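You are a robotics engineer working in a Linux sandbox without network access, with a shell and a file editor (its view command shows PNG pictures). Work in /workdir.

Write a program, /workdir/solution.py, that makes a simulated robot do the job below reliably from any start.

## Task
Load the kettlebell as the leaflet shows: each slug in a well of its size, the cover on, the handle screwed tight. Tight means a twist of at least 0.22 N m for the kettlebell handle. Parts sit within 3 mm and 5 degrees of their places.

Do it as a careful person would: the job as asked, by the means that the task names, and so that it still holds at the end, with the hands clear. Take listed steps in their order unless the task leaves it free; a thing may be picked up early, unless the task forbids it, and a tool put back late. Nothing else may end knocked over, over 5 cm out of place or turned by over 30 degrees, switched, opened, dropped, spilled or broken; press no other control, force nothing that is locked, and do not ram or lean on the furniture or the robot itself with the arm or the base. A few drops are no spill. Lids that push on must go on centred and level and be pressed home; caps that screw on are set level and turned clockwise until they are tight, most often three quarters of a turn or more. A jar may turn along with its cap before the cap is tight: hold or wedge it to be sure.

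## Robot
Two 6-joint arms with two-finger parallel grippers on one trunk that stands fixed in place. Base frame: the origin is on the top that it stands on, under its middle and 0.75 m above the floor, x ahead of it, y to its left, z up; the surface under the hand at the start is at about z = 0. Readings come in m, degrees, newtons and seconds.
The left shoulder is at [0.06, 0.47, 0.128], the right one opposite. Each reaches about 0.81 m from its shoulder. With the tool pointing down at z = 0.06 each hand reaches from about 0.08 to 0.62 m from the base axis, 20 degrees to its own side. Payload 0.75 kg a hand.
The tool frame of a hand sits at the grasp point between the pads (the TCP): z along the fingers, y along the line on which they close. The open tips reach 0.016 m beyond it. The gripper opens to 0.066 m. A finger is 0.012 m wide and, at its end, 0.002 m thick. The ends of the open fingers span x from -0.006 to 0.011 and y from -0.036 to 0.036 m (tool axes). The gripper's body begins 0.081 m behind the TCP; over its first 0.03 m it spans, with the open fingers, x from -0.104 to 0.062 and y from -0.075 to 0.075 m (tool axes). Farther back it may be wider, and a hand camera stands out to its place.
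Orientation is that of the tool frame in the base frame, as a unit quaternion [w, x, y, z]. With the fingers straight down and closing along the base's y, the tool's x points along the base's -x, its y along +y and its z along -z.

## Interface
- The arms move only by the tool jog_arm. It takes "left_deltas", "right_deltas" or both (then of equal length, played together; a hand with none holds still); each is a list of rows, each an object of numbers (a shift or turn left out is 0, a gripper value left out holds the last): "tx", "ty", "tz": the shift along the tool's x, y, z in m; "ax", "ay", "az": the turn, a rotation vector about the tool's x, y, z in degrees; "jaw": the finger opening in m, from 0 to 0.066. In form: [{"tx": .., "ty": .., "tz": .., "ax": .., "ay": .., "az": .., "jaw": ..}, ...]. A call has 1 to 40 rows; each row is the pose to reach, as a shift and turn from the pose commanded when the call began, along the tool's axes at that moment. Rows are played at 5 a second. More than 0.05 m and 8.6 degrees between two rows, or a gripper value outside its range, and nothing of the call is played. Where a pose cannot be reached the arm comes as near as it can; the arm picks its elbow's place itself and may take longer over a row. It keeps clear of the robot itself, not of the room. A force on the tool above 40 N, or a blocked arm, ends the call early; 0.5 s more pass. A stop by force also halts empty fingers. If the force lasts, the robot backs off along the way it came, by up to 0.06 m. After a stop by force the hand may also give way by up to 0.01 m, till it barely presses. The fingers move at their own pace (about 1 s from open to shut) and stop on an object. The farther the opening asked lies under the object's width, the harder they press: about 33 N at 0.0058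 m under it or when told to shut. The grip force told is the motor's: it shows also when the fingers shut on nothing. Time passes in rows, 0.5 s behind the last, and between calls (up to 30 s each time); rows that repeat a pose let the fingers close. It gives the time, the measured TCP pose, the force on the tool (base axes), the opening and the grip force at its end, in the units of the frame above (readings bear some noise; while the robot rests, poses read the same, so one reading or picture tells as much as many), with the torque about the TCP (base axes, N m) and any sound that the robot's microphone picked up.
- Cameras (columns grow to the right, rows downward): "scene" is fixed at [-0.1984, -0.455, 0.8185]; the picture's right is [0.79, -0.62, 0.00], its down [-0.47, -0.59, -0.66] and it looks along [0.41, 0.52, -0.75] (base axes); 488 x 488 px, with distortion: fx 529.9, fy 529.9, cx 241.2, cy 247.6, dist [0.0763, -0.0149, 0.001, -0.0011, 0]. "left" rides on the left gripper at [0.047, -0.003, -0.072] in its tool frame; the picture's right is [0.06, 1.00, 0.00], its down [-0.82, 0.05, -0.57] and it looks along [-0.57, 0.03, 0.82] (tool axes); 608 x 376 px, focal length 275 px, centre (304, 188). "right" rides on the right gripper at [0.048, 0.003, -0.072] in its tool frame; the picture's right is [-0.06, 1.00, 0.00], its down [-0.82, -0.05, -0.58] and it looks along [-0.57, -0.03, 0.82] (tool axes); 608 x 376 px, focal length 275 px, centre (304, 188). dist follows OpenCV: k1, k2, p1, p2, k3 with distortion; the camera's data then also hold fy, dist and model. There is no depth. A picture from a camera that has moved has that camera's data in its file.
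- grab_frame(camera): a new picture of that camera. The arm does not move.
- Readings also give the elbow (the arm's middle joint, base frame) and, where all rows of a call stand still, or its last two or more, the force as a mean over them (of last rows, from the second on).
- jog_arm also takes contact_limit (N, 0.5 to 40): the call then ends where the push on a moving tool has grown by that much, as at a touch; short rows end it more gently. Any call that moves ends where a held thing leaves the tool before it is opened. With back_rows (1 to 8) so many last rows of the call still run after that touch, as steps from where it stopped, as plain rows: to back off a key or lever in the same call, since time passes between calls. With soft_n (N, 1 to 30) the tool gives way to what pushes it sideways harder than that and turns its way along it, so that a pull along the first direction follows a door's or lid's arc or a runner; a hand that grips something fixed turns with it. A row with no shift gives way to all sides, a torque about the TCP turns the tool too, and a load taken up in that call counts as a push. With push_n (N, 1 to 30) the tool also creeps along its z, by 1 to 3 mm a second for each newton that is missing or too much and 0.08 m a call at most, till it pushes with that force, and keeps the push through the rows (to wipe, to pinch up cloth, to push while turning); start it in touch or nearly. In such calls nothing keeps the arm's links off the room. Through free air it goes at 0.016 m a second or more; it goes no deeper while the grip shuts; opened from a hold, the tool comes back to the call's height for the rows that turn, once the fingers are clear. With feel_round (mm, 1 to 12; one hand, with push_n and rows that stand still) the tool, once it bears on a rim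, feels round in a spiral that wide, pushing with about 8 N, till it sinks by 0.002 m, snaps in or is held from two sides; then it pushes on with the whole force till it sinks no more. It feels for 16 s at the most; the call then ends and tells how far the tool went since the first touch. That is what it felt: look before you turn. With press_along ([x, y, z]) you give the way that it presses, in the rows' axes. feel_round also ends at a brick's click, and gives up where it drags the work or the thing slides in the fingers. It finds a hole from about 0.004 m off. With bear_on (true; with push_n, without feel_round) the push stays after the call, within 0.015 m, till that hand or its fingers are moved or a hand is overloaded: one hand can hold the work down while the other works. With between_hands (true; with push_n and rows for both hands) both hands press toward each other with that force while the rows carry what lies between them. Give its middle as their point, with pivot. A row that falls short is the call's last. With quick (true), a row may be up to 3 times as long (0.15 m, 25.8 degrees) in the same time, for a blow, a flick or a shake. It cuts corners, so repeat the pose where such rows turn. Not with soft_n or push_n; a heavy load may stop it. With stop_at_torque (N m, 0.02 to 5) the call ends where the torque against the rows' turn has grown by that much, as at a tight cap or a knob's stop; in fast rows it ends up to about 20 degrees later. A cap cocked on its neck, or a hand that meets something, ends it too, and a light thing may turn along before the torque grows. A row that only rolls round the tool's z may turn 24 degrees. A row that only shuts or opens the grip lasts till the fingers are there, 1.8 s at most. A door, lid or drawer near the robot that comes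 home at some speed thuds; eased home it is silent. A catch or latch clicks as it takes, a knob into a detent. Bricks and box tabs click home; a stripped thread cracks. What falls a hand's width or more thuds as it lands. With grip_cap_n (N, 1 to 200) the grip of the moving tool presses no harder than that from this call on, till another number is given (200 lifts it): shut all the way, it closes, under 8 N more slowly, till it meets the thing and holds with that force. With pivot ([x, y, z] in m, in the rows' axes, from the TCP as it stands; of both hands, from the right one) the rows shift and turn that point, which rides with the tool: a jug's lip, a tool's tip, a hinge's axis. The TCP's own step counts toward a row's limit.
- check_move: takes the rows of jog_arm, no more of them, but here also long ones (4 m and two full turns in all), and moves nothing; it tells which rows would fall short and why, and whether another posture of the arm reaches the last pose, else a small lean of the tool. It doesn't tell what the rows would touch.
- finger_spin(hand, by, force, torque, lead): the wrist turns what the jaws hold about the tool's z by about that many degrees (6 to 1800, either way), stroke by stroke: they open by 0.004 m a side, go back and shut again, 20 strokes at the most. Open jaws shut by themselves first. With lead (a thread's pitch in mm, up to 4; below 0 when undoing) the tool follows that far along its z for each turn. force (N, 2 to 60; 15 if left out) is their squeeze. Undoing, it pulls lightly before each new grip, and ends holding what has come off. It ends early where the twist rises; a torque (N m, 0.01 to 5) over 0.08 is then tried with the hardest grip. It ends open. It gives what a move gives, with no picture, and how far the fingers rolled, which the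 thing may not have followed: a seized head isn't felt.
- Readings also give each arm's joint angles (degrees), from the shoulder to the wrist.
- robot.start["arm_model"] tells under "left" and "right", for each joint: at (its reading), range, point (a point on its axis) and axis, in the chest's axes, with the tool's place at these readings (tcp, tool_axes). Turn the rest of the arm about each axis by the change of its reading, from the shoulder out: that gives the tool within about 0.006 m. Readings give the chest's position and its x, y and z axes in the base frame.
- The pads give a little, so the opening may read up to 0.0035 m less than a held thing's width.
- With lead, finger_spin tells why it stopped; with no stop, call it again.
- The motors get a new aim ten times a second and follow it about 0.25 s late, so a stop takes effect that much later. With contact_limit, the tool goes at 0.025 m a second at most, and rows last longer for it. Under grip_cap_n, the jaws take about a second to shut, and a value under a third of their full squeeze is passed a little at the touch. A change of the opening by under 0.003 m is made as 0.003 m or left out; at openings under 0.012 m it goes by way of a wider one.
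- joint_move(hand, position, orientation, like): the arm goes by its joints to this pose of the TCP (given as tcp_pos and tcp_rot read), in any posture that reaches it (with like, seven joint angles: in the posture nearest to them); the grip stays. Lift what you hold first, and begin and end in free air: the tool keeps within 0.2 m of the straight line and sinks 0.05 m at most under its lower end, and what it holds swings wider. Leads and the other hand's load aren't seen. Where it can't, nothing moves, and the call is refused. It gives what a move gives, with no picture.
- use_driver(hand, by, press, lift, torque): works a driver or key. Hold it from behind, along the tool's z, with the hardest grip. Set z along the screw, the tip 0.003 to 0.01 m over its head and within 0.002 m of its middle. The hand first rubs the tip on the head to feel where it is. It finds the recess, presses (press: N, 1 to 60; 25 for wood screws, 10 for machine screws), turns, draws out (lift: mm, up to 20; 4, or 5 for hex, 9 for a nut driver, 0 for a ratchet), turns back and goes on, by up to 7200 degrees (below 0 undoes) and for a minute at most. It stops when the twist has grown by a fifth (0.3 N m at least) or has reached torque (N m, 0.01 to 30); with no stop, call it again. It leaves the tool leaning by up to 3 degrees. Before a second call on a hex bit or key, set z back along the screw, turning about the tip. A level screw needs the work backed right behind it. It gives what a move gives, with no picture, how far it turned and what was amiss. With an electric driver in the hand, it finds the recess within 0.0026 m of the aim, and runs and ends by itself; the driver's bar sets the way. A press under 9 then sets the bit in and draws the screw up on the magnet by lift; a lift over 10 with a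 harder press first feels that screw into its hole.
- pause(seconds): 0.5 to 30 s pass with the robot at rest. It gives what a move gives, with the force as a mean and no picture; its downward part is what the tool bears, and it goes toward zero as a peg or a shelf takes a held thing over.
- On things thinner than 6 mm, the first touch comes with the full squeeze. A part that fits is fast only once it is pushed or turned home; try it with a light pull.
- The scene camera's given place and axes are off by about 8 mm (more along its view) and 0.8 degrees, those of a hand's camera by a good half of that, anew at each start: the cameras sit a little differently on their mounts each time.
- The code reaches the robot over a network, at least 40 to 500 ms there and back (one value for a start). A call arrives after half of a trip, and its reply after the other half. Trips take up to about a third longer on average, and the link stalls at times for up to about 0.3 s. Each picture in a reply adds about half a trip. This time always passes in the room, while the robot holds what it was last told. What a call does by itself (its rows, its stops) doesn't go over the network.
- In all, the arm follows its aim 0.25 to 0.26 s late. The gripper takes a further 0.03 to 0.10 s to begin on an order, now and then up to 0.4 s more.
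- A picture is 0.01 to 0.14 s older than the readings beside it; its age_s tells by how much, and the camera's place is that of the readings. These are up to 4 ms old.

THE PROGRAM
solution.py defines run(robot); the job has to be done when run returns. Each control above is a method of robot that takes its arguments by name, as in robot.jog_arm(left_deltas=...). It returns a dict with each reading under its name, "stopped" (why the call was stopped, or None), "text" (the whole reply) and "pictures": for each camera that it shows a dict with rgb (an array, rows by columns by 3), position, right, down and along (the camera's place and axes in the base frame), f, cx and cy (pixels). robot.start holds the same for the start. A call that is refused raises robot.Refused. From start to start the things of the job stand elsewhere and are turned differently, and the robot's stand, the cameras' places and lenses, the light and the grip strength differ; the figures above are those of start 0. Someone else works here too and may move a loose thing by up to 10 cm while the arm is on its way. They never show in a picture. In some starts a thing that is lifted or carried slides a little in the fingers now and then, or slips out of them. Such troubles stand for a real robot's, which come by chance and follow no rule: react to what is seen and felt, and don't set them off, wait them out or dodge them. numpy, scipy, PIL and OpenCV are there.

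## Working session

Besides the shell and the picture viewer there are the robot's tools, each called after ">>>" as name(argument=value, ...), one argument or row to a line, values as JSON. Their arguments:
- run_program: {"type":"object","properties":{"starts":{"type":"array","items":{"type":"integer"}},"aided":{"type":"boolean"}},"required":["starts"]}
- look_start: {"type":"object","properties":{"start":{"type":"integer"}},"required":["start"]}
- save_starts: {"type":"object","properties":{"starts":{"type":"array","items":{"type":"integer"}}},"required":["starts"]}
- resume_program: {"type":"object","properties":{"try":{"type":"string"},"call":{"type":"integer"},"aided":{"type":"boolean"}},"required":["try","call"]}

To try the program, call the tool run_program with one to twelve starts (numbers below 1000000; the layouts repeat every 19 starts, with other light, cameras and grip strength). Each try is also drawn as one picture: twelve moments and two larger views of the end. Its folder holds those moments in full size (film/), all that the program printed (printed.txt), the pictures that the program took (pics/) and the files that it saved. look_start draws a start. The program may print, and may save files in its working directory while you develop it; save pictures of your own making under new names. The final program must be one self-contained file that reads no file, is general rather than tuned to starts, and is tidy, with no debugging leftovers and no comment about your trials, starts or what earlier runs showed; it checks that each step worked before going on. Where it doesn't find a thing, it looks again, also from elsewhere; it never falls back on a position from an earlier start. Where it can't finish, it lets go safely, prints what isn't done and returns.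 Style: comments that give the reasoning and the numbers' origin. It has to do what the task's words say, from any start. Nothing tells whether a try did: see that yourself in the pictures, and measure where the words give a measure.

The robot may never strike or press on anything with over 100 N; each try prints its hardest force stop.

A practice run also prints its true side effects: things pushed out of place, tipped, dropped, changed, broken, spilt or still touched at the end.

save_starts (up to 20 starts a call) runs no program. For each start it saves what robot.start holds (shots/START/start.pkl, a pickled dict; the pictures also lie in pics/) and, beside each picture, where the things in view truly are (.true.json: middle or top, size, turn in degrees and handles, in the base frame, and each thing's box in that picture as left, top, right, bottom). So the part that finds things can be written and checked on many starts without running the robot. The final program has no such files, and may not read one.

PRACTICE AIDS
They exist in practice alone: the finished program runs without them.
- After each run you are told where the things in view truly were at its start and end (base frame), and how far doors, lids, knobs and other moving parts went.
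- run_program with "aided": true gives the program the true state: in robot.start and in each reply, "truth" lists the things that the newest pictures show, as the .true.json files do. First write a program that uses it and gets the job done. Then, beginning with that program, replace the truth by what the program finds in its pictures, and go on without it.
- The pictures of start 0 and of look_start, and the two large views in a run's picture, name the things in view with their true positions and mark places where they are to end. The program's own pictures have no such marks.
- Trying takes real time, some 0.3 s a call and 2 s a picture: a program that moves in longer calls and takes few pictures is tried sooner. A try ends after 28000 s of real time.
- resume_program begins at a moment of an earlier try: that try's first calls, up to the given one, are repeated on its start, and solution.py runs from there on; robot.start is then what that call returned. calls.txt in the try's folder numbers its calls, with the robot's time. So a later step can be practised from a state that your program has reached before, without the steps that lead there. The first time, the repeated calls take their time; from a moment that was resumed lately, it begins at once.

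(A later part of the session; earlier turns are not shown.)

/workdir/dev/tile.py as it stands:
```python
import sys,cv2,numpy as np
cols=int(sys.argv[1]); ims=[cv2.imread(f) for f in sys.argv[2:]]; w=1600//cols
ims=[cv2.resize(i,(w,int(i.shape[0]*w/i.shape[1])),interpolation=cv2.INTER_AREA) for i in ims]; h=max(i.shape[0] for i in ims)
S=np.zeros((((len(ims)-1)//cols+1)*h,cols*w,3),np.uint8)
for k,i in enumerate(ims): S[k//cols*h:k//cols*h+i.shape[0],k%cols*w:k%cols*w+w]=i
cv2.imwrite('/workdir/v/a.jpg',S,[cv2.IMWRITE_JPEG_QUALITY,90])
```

```bash
cd /workdir && cat src/70_bench.py
```

```text
# ---------------------------------------------------------------- looking, picking and putting

Transfer = collections.namedtuple("Transfer", "cost part arm alike grip opening goal")


class Bench:
    """Both arms and what is known to be on the table."""

    PARTS = [Slug("steel")] * 3 + [Slug("brass")] * 2 + [Cover(), Handle()]  # in the leaflet's order
    # Joint angles from which a hand's camera covers its half and the middle. They keep
    # 45 mm off anything that may stand there, and vary the wrist enough to calibrate it.
    SURVEY = np.array([[15, -20, 105, 0, 90, -90], [45, 0, 85, 0, 105, -150], [85, 25, 55, -35, 90, -95],
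                       [25, -5, 100, 15, 90, -75], [15, -35, 120, 40, 110, 0], [55, -30, 130, 40, 55, 25],
                       [75, -5, 100, 15, 50, 85], [45, 15, 70, 30, 75, 150]]) * DEG
    BACK = 65 * MM  # an empty hand comes and goes this far along its fingers
    LIFT = 50 * MM  # a part is raised this far off the table before it travels
    HOVER = 25 * MM  # and arrives this far above where it could touch the body
    SHORT = 10 * MM  # room for the hand is checked with the part this far above its seat
    PLAY = 14 * MM  # how far the fingers open at least to let go
    AGREED = 0.3  # the merit of a thing in its place is 0.4 to 0.9, that of clutter 0.1 to 0.2

    def __init__(self, robot):
        self.arms = [Arm(robot, side) for side in ("left", "right")]
        self.troubles = (Trouble, robot.Refused, ValueError)  # the last: a fit with nothing to go on
        # Until the table has been seen, keep out of wherever parts or the leaflet could be.
        self.fixtures = [Level(HANDLE_TOP), Trunk(Pose()), Leaflet(Pose(p=0.36 * X), half_width=0.5)]
        self.body = self.board = None
        self.loose = []
        self.fitted = {}  # part -> its pose on the body
        self.setbacks = collections.Counter()  # number of fitted parts -> troubles at that stage
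        self.chance = np.random.default_rng(0)

    def solids(self, *without):
        things = [*self.fixtures, *self.loose, *self.fitted] + ([self.body] if self.body else [])
        return [thing for thing in things if thing not in without]

    def missing(self):
        return self.PARTS[len(self.fitted):]

    def unfound(self):
        return collections.Counter(p.name for p in self.missing()) - collections.Counter(p.name for p in self.loose)

    def seats(self, part):
        """The free places on the body where the part belongs."""
        if isinstance(part, Slug):
            return np.array([well + (part.HALF - Body.DEPTH) * Z for well, radius in self.body.open_wells()
                             if 0 < radius - part.radius < 1.5 * MM])
        return scaled([Body.SHOULDER + Cover.TOP * isinstance(part, Handle)], Z)

    def nearest_seat(self, part, place):
        return min(self.seats(part), key=lambda seat: norm(self.body.pose @ seat - place))

    def is_home(self, part, proud):
        """Whether the part is within 3 mm and 5 degrees of a seat, or of a place up to `proud` over it."""
        offset = self.body.pose.local(part.pose.p) - self.nearest_seat(part, part.pose.p)
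        return norm(offset - np.clip(offset[2], 0, proud) * Z) < 3 * MM and part.pose.tilt < 5 * DEG

    def accept(self, part):
        """From now on the part belongs to the body."""
        seat = self.nearest_seat(part, part.pose.p)
        self.loose.remove(part)
        self.body.filled.append(seat)
        self.fitted[part] = Pose(frame(Z, part.pose.R[:, 0] @ self.body.pose.R), seat + part.PROUD / 2 * Z)
        self.place_body(self.body.pose)

    def other(self, arm):
        return self.arms[arm is self.arms[0]]

    def travel(self, arm, angles):
        arm.travel(angles, self.solids(arm.load) + [self.other(arm).as_obstacle()])

    def park(self, *arms):
        for arm in sorted(arms or self.arms, key=lambda arm: arm.q[0]):
            if np.abs(arm.angles - Arm.PARKED).max() > 5 * DEG:
                self.travel(arm, Arm.PARKED)

    # ---- looking

    def survey(self, stray):
        """Look over the whole table; find the body and the parts that are still missing on it."""
        views, first = self.overview(stray), self.body is None
        if first:
            self.calibrate(views)
        self.find(views)
        if first:
            # The parts fill in where a picture shows little of the body and the board.
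            fit({part: part.play(2, 3) for part in self.loose}, views, (8, 5, 3, 2, 2),
                fixed=[self.body, self.board], wobble=slack(0.1, 0.3), calibrate=True)
        if self.unfound():
            # What wasn't found could be anywhere, so the hands stay above its height.
            self.fixtures.append(Level(HANDLE_TOP if self.unfound()["handle"] else LOOSE_TOP))
            self.find(views + self.closer_looks(), thorough=True)

    def calibrate(self, views):
        """Find each camera's mount and colour cast and each arm's errors, and with them body and board."""
        own = {arm: [view for view in views if view.arm is arm] for arm in self.arms}
        for arm in self.arms:
            arm.links.error = 0 * Linkage.SPREAD
            find_mount(arm, own[arm])
        self.body, self.board = fit_arms(views)
        for arm in self.arms:
            arm.grey = board_colour(self.board, own[arm])

    def overview(self, stray):
        """Pictures from the survey's poses, with the joints off them by about `stray` where there is room."""
        views = []
        for arm in self.arms:
            self.park(self.other(arm))
            arm.open()
            for angles in self.SURVEY:
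                choices = angles + self.chance.normal(size=(8, 6)) * np.linspace(stray, 0, 8)[:, None]
                free = (arm.gaps(choices, self.solids(), Arm.WIDE).min(-1) > Arm.MARGIN) & (arm.links.room(choices) > 0)
                if free.any():
                    self.travel(arm, choices[free.argmax()])
                    views.append(arm.picture())
        return views

    def closer_looks(self):
        """Pictures of each patch of the table, from other sides each time."""
        views = []
        for arm in self.arms:
            self.park(self.other(arm))
            for x, y in ((0.12, 0.3), (0.14, 0.08), (0.4, 0.08), (0.4, 0.3)):
                place = np.array([x, np.copysign(y, arm.links.shoulder[1]), 0.03])
                with contextlib.suppress(Trouble):
                    views += self.look_round(arm, place + 0.05 * heading(self.chance.uniform(0, 2 * np.pi)), 50 * DEG)
        return views

    def find(self, views, thorough=False):
        fixtures = [Level(0), Trunk(Pose()), self.board]
        finder = Finder(views, self.board, fixtures, thorough)
        # The handle may have been turned or knocked off, so it is always sought anew.
        self.fitted = {part: place for part, place in self.fitted.items() if not isinstance(part, Handle)}
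        self.place_body(finder.body(Assembly(self.body, self.fitted)))
        fit({}, views, (5, 3, 2), fixed=[finder.whole, self.board], wobble=slack(0.15, 0.5))
        self.fixtures = [*fixtures, finder.leaflet(), *finder.cloth()]
        # A part that slipped out over its seat may well have dropped into it.
        self.loose = finder.seated(self.missing()[0], self.seats(self.missing()[0]))
        finder.solids += self.loose
        if self.loose and self.is_home(self.loose[0], self.loose[0].PROUD):
            self.accept(self.loose[0])
        wanted = self.unfound()
        self.loose += (finder.cover(wanted["cover"]) + finder.handle(wanted["handle"])
                       + finder.slugs("brass", wanted["brass slug"]) + finder.slugs("steel", wanted["steel slug"]))
        log("SURVEY", self.body.pose.p, [(t.name[:3], t.pose.p, round(t.pose.tilt / DEG), t.merit) for t in self.loose])  # dev

    def look(self, arm, points, elevation, earlier=()):
        """A picture of the points from about this elevation, and from another side than the earlier ones."""
        obstacles = self.solids() + [self.other(arm).as_obstacle()]
        middle = points.mean(0)
        azimuth, pitch, distance, roll, row = combinations(
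            circle(24), elevation + np.array([0, 10, 20, 35]) * DEG, [0.2, 0.24, 0.29], circle(12), [-0.3, 0.05, 0.35])
        sight = -(np.cos(pitch)[:, None] * heading(azimuth) + scaled(np.sin(pitch), Z))
        # The open fingers leave the picture's middle column free.
        gaze = unit(scaled(row, Y) + Z) @ arm.mount.R.T
        eyes = middle - distance[:, None] * sight
        aimed = Pose(frame(sight, Z + 0.01 * X) @ turn(scaled(roll, Z)), eyes)
        angles = arm.links.angles(aimed @ Pose(frame(gaze, Y), arm.mount.p).inverse())
        cost = 3 * (pitch - elevation) + 6 * distance + 0.1 * np.abs(angles - arm.angles).sum(1)
        for view in earlier:
            cost += 2 * (heading(azimuth) @ unit((view.camera.p - middle) * [1, 1, 0])) ** 2
        usable = np.flatnonzero(arm.links.room(angles) > 3 * DEG)
        usable = usable[np.argsort(cost[usable])[:1500]]
        usable = usable[arm.gaps(angles[usable], obstacles, Arm.WIDE).min(-1) > Arm.MARGIN + 5 * MM][:60]
        cost = cost[usable] + [4 * (1 - in_sight(eyes[i], points, obstacles).mean()) for i in usable]
        for i in usable[np.argsort(cost)][::5]:
            if arm.route(angles[i], obstacles) is not None:
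                log("look", arm.side, "az", azimuth[i] / DEG, "el", pitch[i] / DEG, distance[i], row[i], angles[i] / DEG)  # dev
                self.travel(arm, angles[i])
                return arm.picture()
        raise Trouble(f"the {arm.side} camera can't get a view")

    def look_round(self, arm, middle, elevation=20 * DEG):
        """Two pictures of a place from sides at right angles, by default low enough to show a gap there."""
        points = middle + 0.07 * heading(circle(8))
        first = self.look(arm, points, elevation)
        return [first, self.look(arm, points, elevation, [first])]

    def screens(self, views, *without):
        """All that can hide something in these views, the other arm included."""
        arms = [arm for arm in self.arms if all(view.arm is not arm for view in views)]
        return self.solids(*without) + [Balls(*arm.balls(arm.angles, arm.opening)) for arm in arms]

    def refit(self, part, views, turns, shifts, spans=(14, 10, 6, 4, 3, 2)):
        """Fit one part to new pictures; returns whether it is there."""
        guesses = [part.pose, *part.pose.shifted(4 * MM * heading(circle(6)))]
        solids = self.screens(views, part)
        share, pose = best_fit(part, guesses, part.play(turns, shifts), views, spans, solids, enough=0.5)
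        log("refit", part.name, share, pose.p / MM, pose.tilt / DEG, "moved", (pose.p - part.pose.p) / MM, norm(part.pose.step_to(pose)[:3]) / DEG)  # dev
        show(views, [part.at(pose)], solids)  # dev
        if share < self.AGREED:
            return False
        part.pose = pose
        return True

    def refit_on_body(self, part, views, turns, shifts, spans=(10, 8, 6, 4, 3, 2, 2)):
        """Fit a part by where it appears beside the body, which cancels the errors of the camera's arm."""
        seen, whole = part.at(part.pose), Assembly(self.body, self.fitted)
        whole.parts.pop(part, None)
        solids = self.screens(views, part, *whole.parts)
        found = fit({seen: seen.play(turns, shifts)}, views, spans, fixed=[whole], solids=solids, wobble=slack(0.7, 3))
        log("on body", part.name, merit(found, seen), merit(found, whole), (seen.pose.p - self.body.pose.p) / MM, seen.pose.tilt / DEG, "moved", (seen.pose.p - part.pose.p) / MM, norm(part.pose.step_to(seen.pose)[:3]) / DEG)  # dev
        show(views, [seen, whole], solids)  # dev
        if min(merit(found, seen), merit(found, whole)) < self.AGREED:
            return False
        part.pose = seen.pose
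        return True

    def follow_body(self, views, turns=2, spans=(8, 6, 4, 2, 2)):
        """Fit the body, with all that is on it, to new pictures; returns whether it is there."""
        whole = Assembly(self.body, self.fitted)
        solids = self.screens(views, *whole.parts)
        found = fit({whole: slack([0, 0, turns], [2, 2, 0])}, views, spans, fixed=[self.board], solids=solids,
                    wobble=slack(0.3, 1.5))
        log("body", merit(found, whole), self.body.pose.step_to(whole.pose)[2] / DEG, (whole.pose.p - self.body.pose.p)[:2] / MM, [v.wobble / U for v in views[:2]])  # dev
        show(views, [whole], solids)  # dev
        if merit(found, whole) < self.AGREED:
            return False
        self.place_body(whole.pose)
        return True

    def place_body(self, pose):
        self.body.pose = pose
        for part, place in self.fitted.items():
            part.pose = pose @ place

    # ---- planning
    # Costs have no unit: 1 is about what a joint at its limit or a gap of 1.5 mm is worth.

    def plan(self, part, places, place_costs, rest, fitting=False):
        """The cheapest Transfer of the part to one of the places, in the pose `rest` but turned at will."""
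        obstacles = self.solids(part)
        rise, twist = (part.CLEAR + self.HOVER - self.SHORT, part.TWIST) if fitting else (self.LIFT, 0.0)
        grips, costs = part.fitting_grips() if fitting else part.moving_grips()
        fouls = (part.shape(grips[:, None] @ Arm.HAND[:, :3]) - Arm.HAND[:, 3]).min(-1) < 6 * MM
        grips, costs = grips[~fouls], self.varied(costs[~fouls])
        cheapest = np.argsort(place_costs)[:60]
        goals, place_costs = level(places[cheapest, None], circle(24)) @ rest, self.varied(place_costs[cheapest])
        openings = np.minimum(part.width + np.array([9, 18, 30]) * MM, Arm.WIDE)
        best, least = None, np.inf
        for arm, alike in itertools.product(self.arms, part.alike()):
            picks = part.pose @ alike @ grips
            # A wide opening is safer, but the fingers must also get through the narrower ones.
            by_opening = [self.awkwardness(arm, picks, self.LIFT, opening, obstacles) for opening in openings]
            by_opening = np.maximum.accumulate(by_opening) + [[1.2], [0.3], [0]]
            pick_costs = costs + by_opening.min(0)
            for g in np.argsort(pick_costs):
                if pick_costs[g] + place_costs.min(initial=np.inf) >= least - 0.1:
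                    break
                puts = goals @ grips[g]
                way = np.abs(arm.links.angles(puts) - arm.links.angles(picks[g])).sum(-1)
                total = pick_costs[g] + place_costs[:, None] + 0.1 * way
                if fitting:
                    total += self.blindness(arm, puts.shifted(rise * Z))
                hopeful = total < least
                total[hopeful] += self.awkwardness(arm, puts[hopeful], rise, part.width + self.PLAY, obstacles, twist)
                if total.min() < least:
                    least = total.min()
                    goal = goals[np.unravel_index(total.argmin(), total.shape)]
                    best = Transfer(least, part, arm, alike, grips[g], openings[by_opening[:, g].argmin()], goal)
        return best

    def varied(self, costs):
        """Where a step has gone wrong more than once, chance gets a say, so that it is tried another way."""
        return costs + self.chance.uniform(0, 1.5, len(costs)) * (self.setbacks[len(self.fitted)] > 1)

    def blindness(self, arm, tools):
        """A cost for how far the body's middle lies beyond the top of the hand's picture, 34 degrees up."""
        sight = (tools @ arm.mount).inverse() @ self.body.pose.p
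        return (np.maximum(np.arctan2(-sight[..., 1], sight[..., 2]) - 34 * DEG, 0) / (13 * DEG)) ** 2

    def awkwardness(self, arm, tools, rise, opening, obstacles, twist=0.0):
        """A cost for each tool pose, from how near it, its approach and its lift come to limits and things."""
        turned = Pose(turn(-twist * Z) @ tools.R, tools.p)
        stations = [tools, turned.backed(0.02), turned.backed(self.BACK),
                    tools.shifted(rise / 2 * Z), tools.shifted(rise * Z)]
        angles = np.stack([arm.links.angles(station) for station in stations], -2)
        room = arm.links.room(angles).min(-1)
        usable = (room > 0) & (np.ptp(angles, axis=-2).max(-1) < 60 * DEG + twist)
        cost = np.full(room.shape, np.inf)
        if usable.any():
            gaps = arm.gaps(angles[usable], obstacles, opening, bulk=6 * MM).min(-2)
            tight = (np.maximum(1 - gaps / (8 * MM), 0) ** 2).sum(-1)
            strained = np.maximum(1 - room[usable] / (15 * DEG), 0) ** 2
            cost[usable] = np.where(gaps.min(-1) > 0, 1.5 * tight + strained, np.inf)
        return cost

    def free_spots(self, part, rest):
        """Places at which the part can be left in this pose, and a cost for how crowded or far each is."""
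        x, y = combinations(np.arange(-0.2, 0.11, 0.025), np.arange(-0.35, 0.36, 0.025))
        places = self.board.pose @ np.c_[x, y, 0 * x]
        places[:, 2] = self.board.ground(places)
        middles, radii = rest @ part.balls[:, :3], part.balls[:, 3]
        extents = norm(middles[:, :2]) + radii
        others = [thing for thing in self.solids(part, self.board) if not isinstance(thing, Level)]
        room = np.min([thing.distance(places + 0.03 * Z, exact=0.2) for thing in others], axis=0) - extents.max()
        # Its underside has to be clear of the board's edge and peg; a large part may overhang a little.
        footprint = min(extents[middles[:, 2] - radii < 5 * MM].max() + 12 * MM, 64 * MM)
        to_peg = norm(places - self.board.pose @ Board.PEG) - 0.01
        flat = np.minimum(np.abs(self.board.inset(places)), to_peg) > footprint
        costs = 20 * np.maximum(0.08 - room, 0) + 2 * norm(places - part.pose.p) + (places[:, 2] == 0)
        usable = flat & (room > 0.025) & (places[:, 0] > 0.08)
        return places[usable], costs[usable]

    # ---- picking and putting

    def pick(self, transfer):
        arm, part = transfer.arm, transfer.part
        part.pose = part.pose @ transfer.alike
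        log("PICK", part.name, part.pose.p / MM, "tilt", part.pose.tilt / DEG, "cost", transfer.cost, arm.side, "lean", 180 - (part.pose @ transfer.grip).tilt / DEG, 180 - (transfer.goal @ transfer.grip).tilt / DEG, "open", transfer.opening / MM, "to", transfer.goal.p / MM, transfer.goal.tilt / DEG)  # dev
        self.park(self.other(arm))
        self.travel(arm, arm.links.angles((part.pose @ transfer.grip).backed(self.BACK)))
        # It may have been moved while the arm was on its way.
        if not self.refit(part, [arm.picture()], 1, 1, (6, 4, 3, 2)):
            raise Trouble(f"the {part.name} is not where it was")
        target = part.pose @ transfer.grip
        arm.open(transfer.opening)
        arm.creep(target, target.axis, 1.5 * MM)
        arm.stay(jaw=0)
        log("shut", arm.opening / MM, arm.reply[arm.side + "_gripper_force"], target.step_to(arm.tool) / U)  # dev
        # The fingers draw the part into their middle.
        arm.load, arm.source = part, arm.tool.stepped(arm.tool.step_to(target) * [1, 0, 1, 0, 1, 0])
        arm.grip = arm.source.inverse() @ part.pose
        if not arm.holds():
            raise Trouble(f"the fingers missed the {part.name}")
        arm.line(target.shifted(self.LIFT * Z), 0.25)
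        log("lifted", arm.opening / MM, arm.force)  # dev

    def watcher(self, arm):
        """The arm whose camera shows this one's load: cover and handle are too large for its own."""
        return arm if isinstance(arm.load, Slug) else self.other(arm)

    def measure(self, arm, over_body=False):
        """See how the load really lies in the hand, and the body under it."""
        part, own = arm.load, self.watcher(arm) is arm
        views = [arm.picture()] if own else self.look_round(self.other(arm), part.pose.p)
        if over_body and not own:
            self.refit_on_body(part, views, 4, 3)
        self.search_grip(arm, views)
        if over_body and not (self.follow_body(views) if own else self.refit_on_body(part, views, 4, 3, (4, 3, 2, 2))):
            raise Trouble(f"the {part.name} is not over the body")
        truth(part.name, "body")  # dev
        arm.grip = arm.tool.inverse() @ part.pose

    def search_grip(self, arm, views):
        """Fit the load from many guesses, since it may have slid or swung between the pads."""
        part, pinch = arm.load, arm.tool.backed(-8 * MM)
        solids = self.screens(views, part)
        best, slip = part.pose, slack([3, 12, 3], [5, 1, 5])  # it is freest in the pads' plane
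        for size, count, spans in ((1.3, 60, (10, 6, 4, 2, 2)), (0.25, 12, (3, 2, 2))):
            steps = self.chance.normal(size=(count, 6)) * scaled(np.linspace(0, size, count), slip)
            guesses = pinch.stepped(steps) @ pinch.inverse() @ best
            most, best = best_fit(part, guesses, part.play(4, 3), views, spans, solids)
        log("grip", part.name, most, best.p / MM, best.tilt / DEG, "moved", (best.p - part.pose.p) / MM, norm(np.cross(best.axis, part.pose.axis)) / DEG)  # dev
        show(views, [part.at(best)], solids)  # dev
        if most < self.AGREED:
            raise Trouble(f"the {part.name} is not in the hand as expected")
        part.pose = best

    def put_down(self, arm, tool):
        """Lower the load to where it rests with the tool at this pose, and let go."""
        arm.creep(tool.shifted(4 * MM * Z), -Z, 3 * MM)
        arm.line(tool.shifted(-5 * MM * Z), 0.15)
        log("put", (arm.tool.p - tool.p) / MM, arm.load.pose.tilt / DEG, arm.force)  # dev
        self.release(arm)

    def release(self, arm):
        """Open as wide as there is room for: the soft arm sinks as it lets go, and no finger may drag the load."""
        openings = np.minimum(arm.opening + self.PLAY * np.array([3, 2, 1]), Arm.WIDE)
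        gaps = np.array([arm.gaps(arm.angles, self.solids(arm.load), opening) for opening in openings])
        roomy = (gaps > np.minimum(gaps[-1] - 1 * MM, 12 * MM)).all(1)
        arm.stay(3, jaw=openings[roomy.argmax()])
        log("release", openings[roomy.argmax()] / MM, arm.opening / MM)  # dev
        arm.load = None
        arm.line(arm.tool.backed(self.BACK), 0.3)
        arm.open()

    def move(self, transfer):
        """Take a part to another spot on the table."""
        arm, part, goal = transfer.arm, transfer.part, transfer.goal
        self.pick(transfer)
        self.travel(arm, arm.links.angles((goal @ transfer.grip).shifted(self.LIFT * Z)))
        # Only what is to stand has to be set down exactly.
        watcher = arm
        if goal.tilt < 30 * DEG:
            watcher = self.watcher(arm)
            self.measure(arm)
        tool = arm.holding_at(goal)
        self.put_down(arm, tool)
        part.pose = Pose((tool @ arm.grip).R, np.r_[part.pose.p[:2], goal.p[2]])
        if not self.refit(part, [watcher.picture()], 1 + 3 * np.abs(goal.R[2]), 3.5 - 3 * np.abs(goal.R[2])):
            raise Trouble(f"the {part.name} did not stay as it was put")
        truth(part.name)  # dev

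    def clear_hands(self):
        """After a trouble: put down what is held, and draw the fingers away from everything."""
        for arm in self.arms:
            for way_down in (self.put_back, self.put_below):
                if arm.holds():
                    with contextlib.suppress(*self.troubles):
                        way_down(arm)
            with contextlib.suppress(*self.troubles):
                if arm.opening < Arm.WIDE - 3 * MM or arm.gaps(arm.angles, self.solids(), Arm.WIDE).min() < 12 * MM:
                    self.release(arm)
            arm.load = None

    def put_back(self, arm):
        part = arm.load
        if self.body.distance(part.pose.p[None], exact=1)[0] < 0.04 and part.pose.p[2] > Body.HEIGHT - 0.03:
            arm.line(arm.tool.shifted(part.CLEAR * Z), 0.2)
        self.park(self.other(arm))
        self.travel(arm, arm.links.angles(arm.source.shifted(self.LIFT * Z)))
        self.put_down(arm, arm.source)

    @staticmethod
    def put_below(arm):
        """The last resort: lower the load until it touches whatever is under it."""
        arm.line(arm.tool.shifted(-arm.load.pose.p[2] * Z), 0.15, contact_limit=10)
```

```bash
cd /workdir && cat src/30_arm_model.py src/40_vision.py src/50_search.py
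```

```text
# ---------------------------------------------------------------- the arms' geometry

def about(axis, angles):
    """Rotation matrices about y (1) or z (2), for any array of angles."""
    c, s, o = np.cos(angles), np.sin(angles), np.zeros_like(angles)
    rows = [c, o, s, o, o + 1, o, -s, o, c] if axis == 1 else [c, -s, o, s, c, o, o, o, o + 1]
    return np.stack(rows, -1).reshape(np.shape(angles) + (3, 3))


class Linkage:
    """One arm's links, and how its true tool pose differs from the one that is read."""

    # Joint limits (radians) with room for the soft joints' lag. The elbow stays
    # bent and the wrist stays off its singular, straight pose.
    LOW = np.array([-150, -90, 35, -160, 20, -168]) * DEG
    HIGH = np.array([150, 64, 160, 160, 120, 168]) * DEG
    # What calibration finds, by the spread that each part has: joint zeros,
    # give under gravity (per N m, joints 2 to 5), the foot's pose, the hand's pose.
    SPREAD = np.r_[np.array([1, 0.7, 0.7, 4, 2, 3]) * DEG, np.array([0.3, 0.3, 0.5, 0.5]) * DEG,
                   slack(0.3, 5), slack(0.2, 0.5)]

    def __init__(self, model, chest):
        points = np.array(model["point"]) + chest
        self.shoulder = points[1]
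        self.upper = norm(points[3] - points[1])
        self.fore = norm(points[5] - points[3])
        self.hand = norm(model["tcp"] + chest - points[5])
        self.sense = np.sign(model["axis"][0][2])  # the two arms count their rolls oppositely
        upper = points[3] - points[1]
        azimuth = self.sense * model["at"][0] * DEG
        self.crook = np.arctan2(upper @ heading(azimuth), upper[2]) - model["at"][1] * DEG
        self.error = np.zeros(len(self.SPREAD))

    def frames(self, q):
        """Tool axes, then elbow, wrist and TCP, for joint angles q (..., 6)."""
        waist = about(2, self.sense * q[..., 0])
        fore = waist @ about(1, q[..., 1] + q[..., 2])
        R = fore @ about(2, self.sense * q[..., 3]) @ about(1, q[..., 4]) @ about(2, self.sense * q[..., 5])
        elbow = self.shoulder + self.upper * (waist @ about(1, q[..., 1] + self.crook))[..., 2]
        wrist = elbow + self.fore * fore[..., 2]
        return R, elbow, wrist, wrist + self.hand * R[..., 2]

    def forward(self, q):
        R, _, _, tcp = self.frames(q)
        return Pose(R, tcp)

    def angles(self, pose):
        """Joint angles (elbow up) for tool poses, limits unchecked."""
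        wrist = pose.p - self.hand * pose.axis - self.shoulder
        azimuth = np.arctan2(wrist[..., 1], wrist[..., 0])
        cosine = (norm(wrist) ** 2 - self.upper ** 2 - self.fore ** 2) / (2 * self.upper * self.fore)
        bend = np.arccos(np.clip(cosine, -1, 1))
        lean = (np.arctan2(norm(wrist[..., :2]), wrist[..., 2])
                - np.arctan2(self.fore * np.sin(bend), self.upper + self.fore * np.cos(bend)))
        M = np.swapaxes(about(2, azimuth) @ about(1, lean + bend), -1, -2) @ pose.R
        return np.stack([self.sense * azimuth, lean - self.crook, bend + self.crook,
                         self.sense * np.arctan2(M[..., 1, 2], M[..., 0, 2]),
                         np.arccos(np.clip(M[..., 2, 2], -1, 1)),
                         self.sense * np.arctan2(M[..., 2, 1], -M[..., 2, 0])], -1)

    def room(self, q):
        """The least angle left to any joint limit; negative outside them."""
        return np.minimum(q - self.LOW, self.HIGH - q).min(-1)

    def torques(self, q):
        """What the arm's own weight puts on joints 2 to 5 (N m)."""
        R, elbow, wrist, _ = self.frames(q)
        # Weights (N) of the upper arm, the forearm and the hand, at their middles.
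        loads = [(8, (self.shoulder + elbow) / 2), (7, (elbow + wrist) / 2), (7, wrist + 0.08 * R[..., 2])]
        across = heading(self.sense * q[..., 0] + np.pi / 2)
        roll = self.sense * unit(wrist - elbow)
        pitch = Pose(turn(roll * q[..., 3:4])) @ across
        return np.stack([sum(weight * np.cross(middle - joint, axis)[..., 2] for weight, middle in loads[first:])
                         for axis, joint, first in ((across, self.shoulder, 0), (across, elbow, 1),
                                                    (roll, wrist, 2), (pitch, wrist, 2))], -1)

    def true_pose(self, q, error=None):
        """Where the tool really is when the motors read q."""
        error = self.error if error is None else error
        true = q + error[..., :6]
        true[..., 1:5] += error[..., 6:10] * self.torques(q)
        foot = Pose(p=self.shoulder)
        return foot.stepped(error[..., 10:16]) @ foot.inverse() @ self.forward(true).stepped(error[..., 16:])

    def angles_for(self, pose):
        """The readings at which the tool really has this pose."""
        q = self.angles(pose)
        for _ in range(5):
            q = self.angles(self.forward(q) @ self.true_pose(q).inverse() @ pose)
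        return q


# ---------------------------------------------------------------- pictures and edge fitting

def camera_pose(picture):
    u, _, v = np.linalg.svd(np.column_stack([picture["right"], picture["down"], picture["along"]]))
    return Pose(u @ v, picture["position"])


class View:
    """A hand camera's picture with the arm's state when it was taken."""

    def __init__(self, arm, picture, opening):
        self.arm, self.opening = arm, opening
        self.rgb = cv2.GaussianBlur(picture["rgb"].astype(np.float32), (0, 0), 0.6)
        self.focal, self.centre = picture["f"], np.array([picture["cx"], picture["cy"]])
        self.size = np.array(self.rgb.shape[1::-1])
        # The camera's pose is given with more digits than the TCP's.
        self.q = arm.links.angles(camera_pose(picture) @ arm.given_mount.inverse())
        self.wobble = np.zeros(6)  # the tool's departure from the arm's model in this picture
        self.hidden = np.zeros(self.rgb.shape[:2], bool)
        self.place()

    def place(self):
        self.tool = self.arm.links.true_pose(self.q).stepped(self.wobble)
        self.camera = self.tool @ self.arm.mount

    def mask_fingers(self):
        mask = np.zeros(self.rgb.shape[:2], np.uint8)
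        for hull, side in itertools.product(Fingers.HULLS, (1, -1)):
            pixels, _ = self.project(self.tool @ ((hull * MM + self.opening / 2 * Y) * [1, side, 1]))
            cv2.fillConvexPoly(mask, cv2.convexHull(np.round(pixels).astype(np.int32)), 1)
        self.hidden = cv2.dilate(mask, np.ones((7, 7), np.uint8)) > 0

    def project(self, points):
        local = self.camera.local(points)
        depth = np.maximum(local[..., 2], 1e-3)
        return self.focal * local[..., :2] / depth[..., None] + self.centre, depth

    def cells(self, pixels):
        """Row and column indices of the pixels, kept inside the picture."""
        return (np.clip(pixels[..., 1], 0, self.size[1] - 1).astype(np.intp),
                np.clip(pixels[..., 0], 0, self.size[0] - 1).astype(np.intp))

    def shows(self, pixels):
        inside = ((pixels > 3) & (pixels < self.size - 3)).all(-1)
        return inside & ~self.hidden[self.cells(pixels)]

    def sample(self, pixels):
        """Colours at an array (a, b, 2) of pixels; a pixel's middle lies at +0.5."""
        return cv2.remap(self.rgb, (pixels - 0.5).astype(np.float32), None, cv2.INTER_CUBIC,
                         borderMode=cv2.BORDER_REPLICATE)


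def in_sight(eye, points, solids):
    """Whether the sight lines from the points to the eye pass all the solids."""
    steps = np.cumsum(np.linspace(2, 13, 20)) * MM
    toward = eye - points
    line = points[:, None] + np.minimum(steps, norm(toward)[:, None])[..., None] * unit(toward)[:, None]
    free = np.ones(len(points), bool)
    for solid in solids:
        free[free] = solid.distance(line[free]).min(1) > -0.5 * MM
    return free


class Edges:
    """A thing's visible outline in one view, matched to the edges that the picture has."""

    FAINTEST = 2.5  # grey levels per pixel; the cameras' grain stays under this

    def __init__(self, thing, view, solids, span):
        self.thing, self.view = thing, view
        local, normals, tones = thing.outline(view)
        points = thing.pose @ local
        pixels, _ = view.project(points)
        keep = view.shows(pixels)
        keep[keep] = in_sight(view.camera.p, points[keep], {thing, *solids})
        self.local, self.normals = local[keep], normals[keep] @ thing.pose.R.T
        across = self.normals @ view.camera.R[:, :2]
        self.across, self.gain = unit(across), view.focal / (norm(across) + 1e-9)
        self.found, self.strength = self.search(pixels[keep], tones[keep], span)

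    def search(self, pixels, tones, span):
        """The best edge within `span` pixels across the outline, to a fraction of a pixel."""
        if not len(pixels):
            return pixels, np.zeros(0)
        offsets = np.arange(-span - 1, span + 1.01, 0.5)
        line = pixels[:, None] + offsets[:, None] * self.across[:, None]
        along = self.across[:, None, ::-1] * [1, -1]
        before, middle, after = (self.view.sample(line + k * along) for k in (-1.2, 0, 1.2))
        colours = (before + middle + after) / 3
        change = colours[:, 2:] - colours[:, :-2]
        slope = np.where(tones.any(1)[:, None], (change * tones[:, None]).sum(-1), norm(change))
        inner = slope[:, 1:-1]
        peaks = (inner >= slope[:, 2:]) & (inner > slope[:, :-2]) & self.view.shows(line[:, 2:-2])
        # An edge that runs more than about 20 degrees askew belongs to something else.
        askew = np.abs(((after - before)[:, 1:-1] * unit(change)).sum(-1)) / 2.4 > 0.36 * norm(change)
        peaks &= ~askew[:, 1:-1]
        # Of several edges the nearer one counts for more.
        merit = np.where(peaks, inner * np.exp(-(offsets[2:-2] / span) ** 2), 0)
        best, rows = merit.argmax(1), np.arange(len(pixels))
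        a, b, c = (slope[rows, best + k] for k in range(3))
        offset = offsets[best + 2] + 0.25 * np.clip((a - c) / np.minimum(a - 2 * b + c, -1e-6), -1, 1)
        return pixels + offset[:, None] * self.across, np.where(merit.max(1) > 0, b, 0)

    def misses(self):
        """Pixels from the found edges to the outline, and their change per metre of a point's shift."""
        pixels, depth = self.view.project(self.thing.pose @ self.local)
        return ((pixels - self.found) * self.across).sum(1), self.normals * (self.gain / depth)[:, None]

    def matched(self, within=1.0):
        return (np.abs(self.misses()[0]) < within) & (self.strength > self.FAINTEST)


def fit(free, views, spans, fixed=(), solids=(), wobble=None, calibrate=False):
    """Move things until their outlines lie on the pictures' edges.

    free: {thing: how far its pose may stray (see `slack`)}. The outlines of
    `fixed` things count too, while `solids` only hide. With `wobble` each view
    may depart that far from its arm's model; with `calibrate` the models are
    fitted as well. `spans` are the search widths, coarse to fine. Returns the
    last round's Edges.
    """
    spreads = dict(free)
    if wobble is not None:
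        spreads.update({view: wobble for view in views})
    if calibrate:
        spreads.update({view.arm.links: Linkage.SPREAD for view in views})
    ends = np.cumsum([len(spread) for spread in spreads.values()])
    columns = {key: slice(end - len(spreads[key]), end) for key, end in zip(spreads, ends)}
    scale = np.concatenate(list(spreads.values()))
    origins = {thing: thing.pose for thing in free}
    state = np.concatenate([np.zeros(6) if key in free else key.wobble if key in views else key.error
                            for key in spreads])
    everything = {*free, *fixed, *solids}

    def rates(pose, points, pull):
        return np.hstack([np.cross(points - pose.p, pull) @ pose.R, pull @ pose.R])

    def model_rates(view):
        links = view.arm.links
        nudged = links.true_pose(view.q, links.error + 1e-5 * np.eye(len(links.error)))
        return links.true_pose(view.q).step_to(nudged).T / 1e-5

    chains = {view: model_rates(view) for view in views} if calibrate else {}
    for span in spans:
        found = [Edges(thing, view, everything, span) for view in views for thing in (*free, *fixed)]
        noise = max(0.4, span / 4)
        for _ in range(3):
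            matrix, vector = np.diag(scale ** -2.0), state / scale ** 2
            for edges in found:
                thing, view = edges.thing, edges.view
                miss, pull = edges.misses()
                points = thing.pose @ edges.local
                rows = np.zeros((len(miss), len(state)))
                if thing in free:
                    rows[:, columns[thing]] = rates(thing.pose, points, pull)
                if view in columns:
                    rows[:, columns[view]] = -rates(view.tool, points, pull)
                if calibrate:
                    rows[:, columns[view.arm.links]] = -rates(view.tool, points, pull) @ chains[view]
                # Faint edges count less, and far-off ones (clutter) hardly at all.
                weight = np.clip(edges.strength / Edges.FAINTEST - 0.7, 0, 3) / 3
                weight = weight / (noise ** 2 + miss ** 2) / (1 + (miss / (3 * noise)) ** 2)
                matrix += rows.T @ (rows * weight[:, None])
                vector += rows.T @ (miss * weight)
            state = state - scale * np.linalg.solve(matrix * np.outer(scale, scale), vector * scale)
            for key, part in columns.items():
                if key in free:
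                    key.pose = origins[key].stepped(state[part])
                elif key in views:
                    key.wobble = state[part]
                else:
                    key.error = state[part]
            if wobble is not None:
                for view in views:
                    view.place()
    return found


def merit(found, thing=None):
    """The share of the outline that lies on edges, marked down where only a few points of it show."""
    hits = np.concatenate([[]] + [edges.matched() for edges in found if thing in (None, edges.thing)])
    return hits.sum() / (len(hits) + 6)


def best_fit(thing, guesses, play, views, spans, solids=(), enough=1.0):
    """Fit the thing from one guessed pose after another; returns the best merit and its pose."""
    most, best = -1.0, None
    for guess in guesses:
        trial = thing.at(guess)
        share = merit(fit({trial: play}, views, spans, solids=solids))
        if share > most:
            most, best = share, trial.pose
        if most > enough:
            break
    return most, best


# ---------------------------------------------------------------- finding things

# Things are looked for in front of the trunk, as far as the hands reach.
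AREA = np.array([[-0.06, -0.54], [0.62, 0.54]])


def plan_view(view, height, cell):
    """The picture redrawn on the level plane at this height: colours, validity, places."""
    xs, ys = (np.arange(low, high, cell) for low, high in AREA.T)
    places = np.stack(np.broadcast_arrays(xs[:, None], ys, height), -1)
    pixels, _ = view.project(places)
    return view.sample(pixels), view.shows(pixels), places


def tealness(rgb):
    return (rgb[..., 1] + rgb[..., 2]) / 2 - rgb[..., 0]


def correlate(image, kernel):
    return cv2.filter2D(image.astype(np.float32), -1, kernel.astype(np.float32), borderType=cv2.BORDER_CONSTANT)


def kernel_places(radius, cell):
    steps = np.arange(-int(radius / cell), int(radius / cell) + 1) * cell
    return np.stack(np.broadcast_arrays(steps[:, None], steps, 0.0), -1)


def spot_body(view):
    """Score and pose of the best teal disc with five holes; its turn is known to a fifth."""
    cell = 2 * MM
    rgb, valid, places = plan_view(view, Body.HEIGHT, cell)
    teal = np.clip(tealness(rgb), 0, None) * valid
    teal = np.minimum(teal / max(np.percentile(teal, 99.7), 30), 1)
    spots = kernel_places(Body.LIP, cell)
    best = (-np.inf, None)
    for yaw in np.arange(0, 72, 6) * DEG:
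        to_well = norm(spots[..., None, :] - level(0 * Z, yaw) @ Body.WELLS).min(-1)
        holes, face = to_well < 10 * MM, (to_well > 16 * MM) & (norm(spots) < Body.LIP)
        # Hidden parts count against it, so that half a shape can't pass for the whole.
        score = correlate(teal, face / face.sum()) - correlate(np.where(valid, teal, 0.5), holes / holes.sum())
        if score.max() > best[0]:
            best = (score.max(), level(places.reshape(-1, 3)[score.argmax()], yaw))
    return best


def sort_wells(body, views):
    """Turn the body by fifths until its large and small wells lie as in the pictures."""
    def contrast(pose):
        body.pose = pose
        found = [Edges(body, view, (), 1.5) for view in views]
        return sum(e.strength[e.matched()].sum() for e in found)

    body.pose = max([body.pose.stepped(np.r_[k * 72 * DEG * Z, 0, 0, 0]) for k in range(5)], key=contrast)


def spot_board(views):
    """The pose at which the board's outline best parts grey from wood."""
    cell = 4 * MM
    total, count = 0, 0
    for view in views:
        rgb, valid, places = plan_view(view, BOARD_TOP / 2, cell)
        warmth = (rgb[..., 0] - rgb[..., 2]) / (rgb[..., 0] + rgb[..., 2] + 20)
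        valid &= (tealness(rgb) < 25) & (rgb.max(-1) > 70)
        total, count = total + np.clip(warmth, -0.1, 0.35) * valid, count + valid
    seen = count > 0
    warmth = total / np.maximum(count, 1)
    warmth = (warmth - warmth[seen].mean()) * seen
    spots = kernel_places(0.32, cell)
    best = (-np.inf, None)
    for yaw in np.arange(-30, 31, 2) * DEG:
        beyond = (np.abs(level(0 * Z, yaw).local(spots)[..., :2]) - Board.HALF).max(-1)
        score = correlate(warmth, np.sign(beyond) * (np.abs(beyond) < 0.02) - 0.2 * (beyond < 0))
        if score.max() > best[0]:
            best = (score.max(), level(places.reshape(-1, 3)[score.argmax()] + BOARD_TOP / 2 * Z, yaw))
    return best[1]


def find_mount(arm, views):
    """Set the camera's true mount from where the fingers appear in it."""
    shown = []
    for opening in {round(view.opening, 2) for view in views}:
        group = [view for view in views if round(view.opening, 2) == opening]
        # The fingers are the one dark thing that stays put from picture to picture.
        steady = copy.copy(group[0])
        steady.rgb = np.minimum(np.percentile([v.rgb for v in group], 70, axis=0), 150).astype(np.float32)
        steady.camera, steady.hidden = arm.given_mount, np.zeros_like(steady.hidden)
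        shown.append(steady)
    fingers = Fingers(Pose())
    fit({fingers: slack(1, 8)}, shown, (40, 25, 15, 8, 4, 2, 2))
    arm.mount = fingers.pose.inverse() @ arm.given_mount
    for view in views:
        view.place()
        view.mask_fingers()


def anchor(view, body):
    """If the view shows the body plainly, give it the wobble that puts the body in its place."""
    spotted = spot_body(view)[1]
    fifths = np.round(spotted.step_to(body.pose)[2] / (72 * DEG))
    spotted = spotted @ level(0 * Z, fifths * 72 * DEG)
    guesses = [*spotted.shifted(scaled([-0.08, 0, 0.08], spotted.p - view.camera.p)),
               body.pose, *body.pose.shifted(12 * MM * heading(circle(6)))]
    share, pose = best_fit(body, guesses, slack(5, 20), [view], (10, 7, 5, 4, 3, 2, 2, 2), enough=0.7)
    # Uncalibrated, a hand's camera misplaces things by some degrees and centimetres.
    if share < 0.5 or (np.abs(body.pose.step_to(pose)) > slack(16, 70)).any():
        return False
    view.wobble = view.tool.step_to(body.pose @ pose.inverse() @ view.tool)
    view.place()
    return True


def fit_arms(views):
    """Fit the arms' models to the body's wells and the board's edges; returns those two."""
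    _, pose = max(map(spot_body, views), key=lambda sighting: sighting[0])
    body, anchors, flat = Body(pose), [], slack([0, 0, 10], [30, 30, 0])
    # Each round brings the models nearer, so that the body is recognised in more views.
    for _ in range(3):
        anchors += [view for view in views if view not in anchors and anchor(view, body)]
        log("anchors", "".join(".#"[view in anchors] for view in views))  # dev
        if not anchors:
            raise Trouble("the kettlebell's body was not seen")
        sort_wells(body, anchors)
        fit({}, anchors, (4, 2), fixed=[body], wobble=slack(5, 30))
        fit({body: flat}, anchors, (3, 2, 2), wobble=slack(0.15, 0.4), calibrate=True)
        for view in views:
            view.place()
    board = Board(spot_board(anchors))
    fit({board: flat}, views, (10, 6), solids=[body])
    found = fit({body: flat, board: flat}, views, (8, 5, 3, 2, 2), wobble=slack(0.1, 0.3), calibrate=True)
    log("calibrated", [merit([edges for edges in found if edges.view is view]) for view in views])  # dev
    if sum(merit([edges for edges in found if edges.view is view]) < 0.35 for view in views) > 2:
        raise Trouble("the hands' pictures don't agree with each other")
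    return body, board
```

```bash
cd /workdir && ls runs/024_start107 | tail -50 | tr '\n' ' '; grep -n "" runs/024_start107/log.txt | sed -n '/PICK handle/,$p' | cut -c1-260 | head -70
```

```text
d0182_co1.jpg d0194_co0.jpg d0194_co1.jpg d0197_ha0.jpg d0209_ha0.jpg d0209_ha1.jpg d0252_ha0.jpg d0264_ha0.jpg d0264_ha1.jpg d0271_ha0.jpg d0274_ha0.jpg d0286_ha0.jpg d0286_ha1.jpg d0300_ha0.jpg d0300_ha1.jpg d0303_wh0.jpg d0311_wh0.jpg d0319_wh0.jpg d0327_wh0.jpg d0335_wh0.jpg d0343_wh0.jpg d0350_wh0.jpg d0359_wh0.jpg d0372_ha0.jpg d0372_ha1.jpg film film.png log.txt pics printed.txt rec.pkl solution.py state_0034.pkl state_0053.pkl state_0074.pkl state_0097.pkl state_0123.pkl state_0146.pkl state_0168.pkl state_0194.pkl state_0250.pkl state_0271.pkl state_0302.pkl state_0310.pkl state_0318.pkl state_0326.pkl state_0334.pkl state_0342.pkl state_0349.pkl state_0358.pkl 164:194 PICK handle [323.2 -343.7 37.3] tilt 101.6 cost 4.55 right lean 30.3 77.0 open 53.1 to [280.0 -322.8 12.0] 0.000
165:197 refit handle 0.67 [322.2 -344.4 37.7] 101.4 moved [-0.98 -0.63 0.41] 0.75
166:198    creep [-31.6 14.4 -54.7] 0.60 [1.00 0.20 2.70] 0.000
167:199    creep [-6.11 5.06 -12.9] 0.48 [2.60 -0.60 1.00] -1.05
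168:200    creep [-2.75 2.08 -4.63] 0.51 [0.80 -0.50 2.30] 0.91
169:201    creep [-0.56 0.066 -0.74] 0.23 [1.10 0.90 2.30] 0.37
170:202 shut 23.5 22.9 [-0.21 0.16 -0.056 0.26 0.87 -0.38]
171:203 lifted 23.5 [0.000 0.000 -7.10]
172:204 look left az 150.0 el 20.0 0.24 0.35 [82.6 55.6 40.6 14.5 28.5 71.3]
173:207 look left az 60.0 el 40.0 0.29 0.35 [66.1 49.5 40.1 -20.5 25.4 -104.6]
174:209 grip handle 0.20 [284.1 -329.1 65.9] 8.24 moved [3.14 -4.75 -0.070] 7.16
175:209 TROUBLE the handle is not in the hand as expected advance>move>measure>search_grip
176:211    creep [2.59 -1.55 -47.6] 0.86 [1.40 -1.00 3.90] 0.000
177:212    creep [-4.70 1.97 -28.8] 1.86 [-3.70 -7.10 30.6] 16.8
178:213    >> stopped in row 3 (right hand): the force on the tool passed its limit at 41 N (the readings are from after the stop); the commanded pose is now the measured one
179:214    >> stopped in row 3 (right hand): the force on the tool changed by as much as was asked
180:215    >> heard: thud
181:215 release 66.0 65.6
182:250 found body 0.39 0.83
183:250 seated? handle 0.14
184:250 SURVEY [0.32 -0.12 0.086] [[han [0.26 -0.46 0.019] 87 0.61]]
185:250 PICK handle [259.9 -457.0 19.0] tilt 87.4 cost 3.36 right lean 1.97 88.0 open 53.1 to [280.0 -322.8 12.0] 0.000
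186:252 refit handle 0.61 [259.8 -455.9 21.1] 86.7 moved [-0.059 1.14 2.14] 1.05
187:253    creep [1.37 2.96 -61.4] 0.64 [4.90 2.30 -0.30] 0.000
188:254    creep [-1.59 1.06 -16.9] 0.16 [0.30 1.00 2.50] 1.56
189:255    creep [0.97 -0.41 -5.03] 0.42 [0.20 0.000 2.60] 2.31
190:256    creep [0.15 -0.18 -0.55] 0.12 [0.90 0.80 1.40] 1.61
191:257 shut 23.5 23.2 [-0.070 -0.053 0.062 -0.058 -0.35 -0.067]
192:258 lifted 23.5 [-0.10 -0.50 -7.20]
193:259 look left az 150.0 el 20.0 0.24 0.35 [82.6 55.5 41.6 15.0 27.7 70.8]
194:262 look left az 105.0 el 20.0 0.24 -0.30 [78.1 39.2 64.2 -25.3 26.5 -3.41]
195:264 grip handle 0.65 [282.5 -323.0 60.8] 2.25 moved [1.07 0.45 -1.65] 2.10
196:264    truth [[body [318.0 -119.0 75.0] 48.0 0] [handle [280.0 -320.0 122.0] -166.0 1]]
197:264    creep [-1.56 -3.97 -45.2] 2.25 [0.50 -0.20 -0.70] 0.000
198:265    creep [-1.33 -0.45 -12.3] 0.29 [0.90 -0.50 -0.50] 0.98
199:266    creep [0.48 -0.27 -2.70] 0.40 [1.10 0.20 -0.40] 0.61
200:267    creep [0.38 -0.36 0.83] 0.36 [-1.80 0.000 -1.10] -0.89
201:268 put [-0.38 0.77 -0.66] 0.74 [-7.30 0.80 14.7]
202:269 release 65.5 65.8
203:271 refit handle 0.69 [277.9 -321.0 12.1] 0.45 moved [-0.71 -0.25 0.11] 1.84
204:271    truth [[handle [276.0 -320.0 74.0] -165.0 0]]
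205:271 PICK handle [277.9 -321.0 12.1] tilt 0.45 cost 0.46 right lean 5.55 6.00 open 53.1 to [318.8 -121.9 135.8] 0.000
206:274 refit handle 0.75 [277.0 -323.3 13.9] 0.63 moved [-0.91 -2.31 1.83] 0.51
207:275    creep [-3.33 2.69 -62.0] 1.06 [-0.10 -0.40 2.20] 0.000
208:276    creep [1.06 2.54 -12.5] 0.70 [-0.60 -0.10 3.20] -2.79
209:277    creep [-0.51 1.29 -2.27] 0.51 [0.000 -0.20 2.90] -3.58
210:278    creep [-0.21 0.31 2.20] 0.15 [2.10 -0.50 2.90] -6.33
211:279 shut 20.9 22.9 [-0.006 0.089 0.042 0.20 0.22 2.33]
212:280 lifted 20.9 [1.10 1.50 -6.70]
213:282 look left az 75.0 el 20.0 0.20 -0.30 [40.6 39.2 55.9 62.8 82.1 -23.4]
214:284 look left az 165.0 el 20.0 0.20 -0.30 [88.5 34.5 55.4 -49.4 76.5 79.1]
215:286 on body handle 0.62 0.75 [1.12 0.72 69.7] 0.29 moved [0.083 0.38 -1.77] 0.62
216:286 grip handle 0.64 [320.1 -121.1 155.2] 0.38 moved [0.14 0.060 0.009] 0.13
217:286 on body handle 0.62 0.75 [1.12 0.75 69.7] 0.28 moved [-0.14 -0.029 -0.006] 0.15
218:286    truth [[body [318.0 -119.0 75.0] 48.0 0] [handle [319.0 -118.0 216.0] -150.0 1]]
219:286    creep [-1.21 -0.23 -14.2] 0.28 [1.20 2.00 0.30] 0.000
220:287    creep [-1.18 0.28 -9.68] 0.21 [3.70 4.40 -0.10] -0.32
221:288    creep [-1.15 -0.002 -1.26] 0.60 [3.10 5.60 0.20] -1.48
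222:289    creep [-0.80 -1.18 6.58] 0.81 [6.10 6.90 0.40] -8.37
223:290    creep [-0.088 -0.78 8.57] 0.42 [5.90 7.30 1.10] -10.4
224:291    creep [-0.59 0.13 8.75] 0.28 [5.60 5.90 0.60] -10.5
225:292 in [0.054 -0.059 -6.77] [5.10 5.70 3.90] foot [-0.29 -0.081]
226:293 home [-0.62 0.91 5.05] [2.50 4.40 -0.70]
227:294 release 62.9 63.1
228:296 look left az 165.0 el 20.0 0.20 0.050 [84.1 38.2 50.6 -28.9 78.8 70.1]
229:298 look left az 75.0 el 20.0 0.20 0.35 [53.8 36.6 53.1 12.9 82.7 -54.3]
230:300 on body handle 0.56 0.79 [0.007 0.24 46.5] 1.33 moved [0.007 0.24 0.20] 1.46
231:300 sits True [0.007 0.24 0.20] 1.33
232:300    truth [[body [318.0 -119.0 75.0] 48.0 0] [handle [318.0 -119.0 193.0] 165.0 0]]
233:302 FORK right 0.000
```

```bash
cd /workdir && R=runs/024_start107 && python3 dev/tile.py 2 $R/d0197_ha0.jpg $R/d0209_ha0.jpg $R/d0209_ha1.jpg $R/d0252_ha0.jpg $R/d0264_ha0.jpg $R/d0264_ha1.jpg
```

```text
(no output)
```

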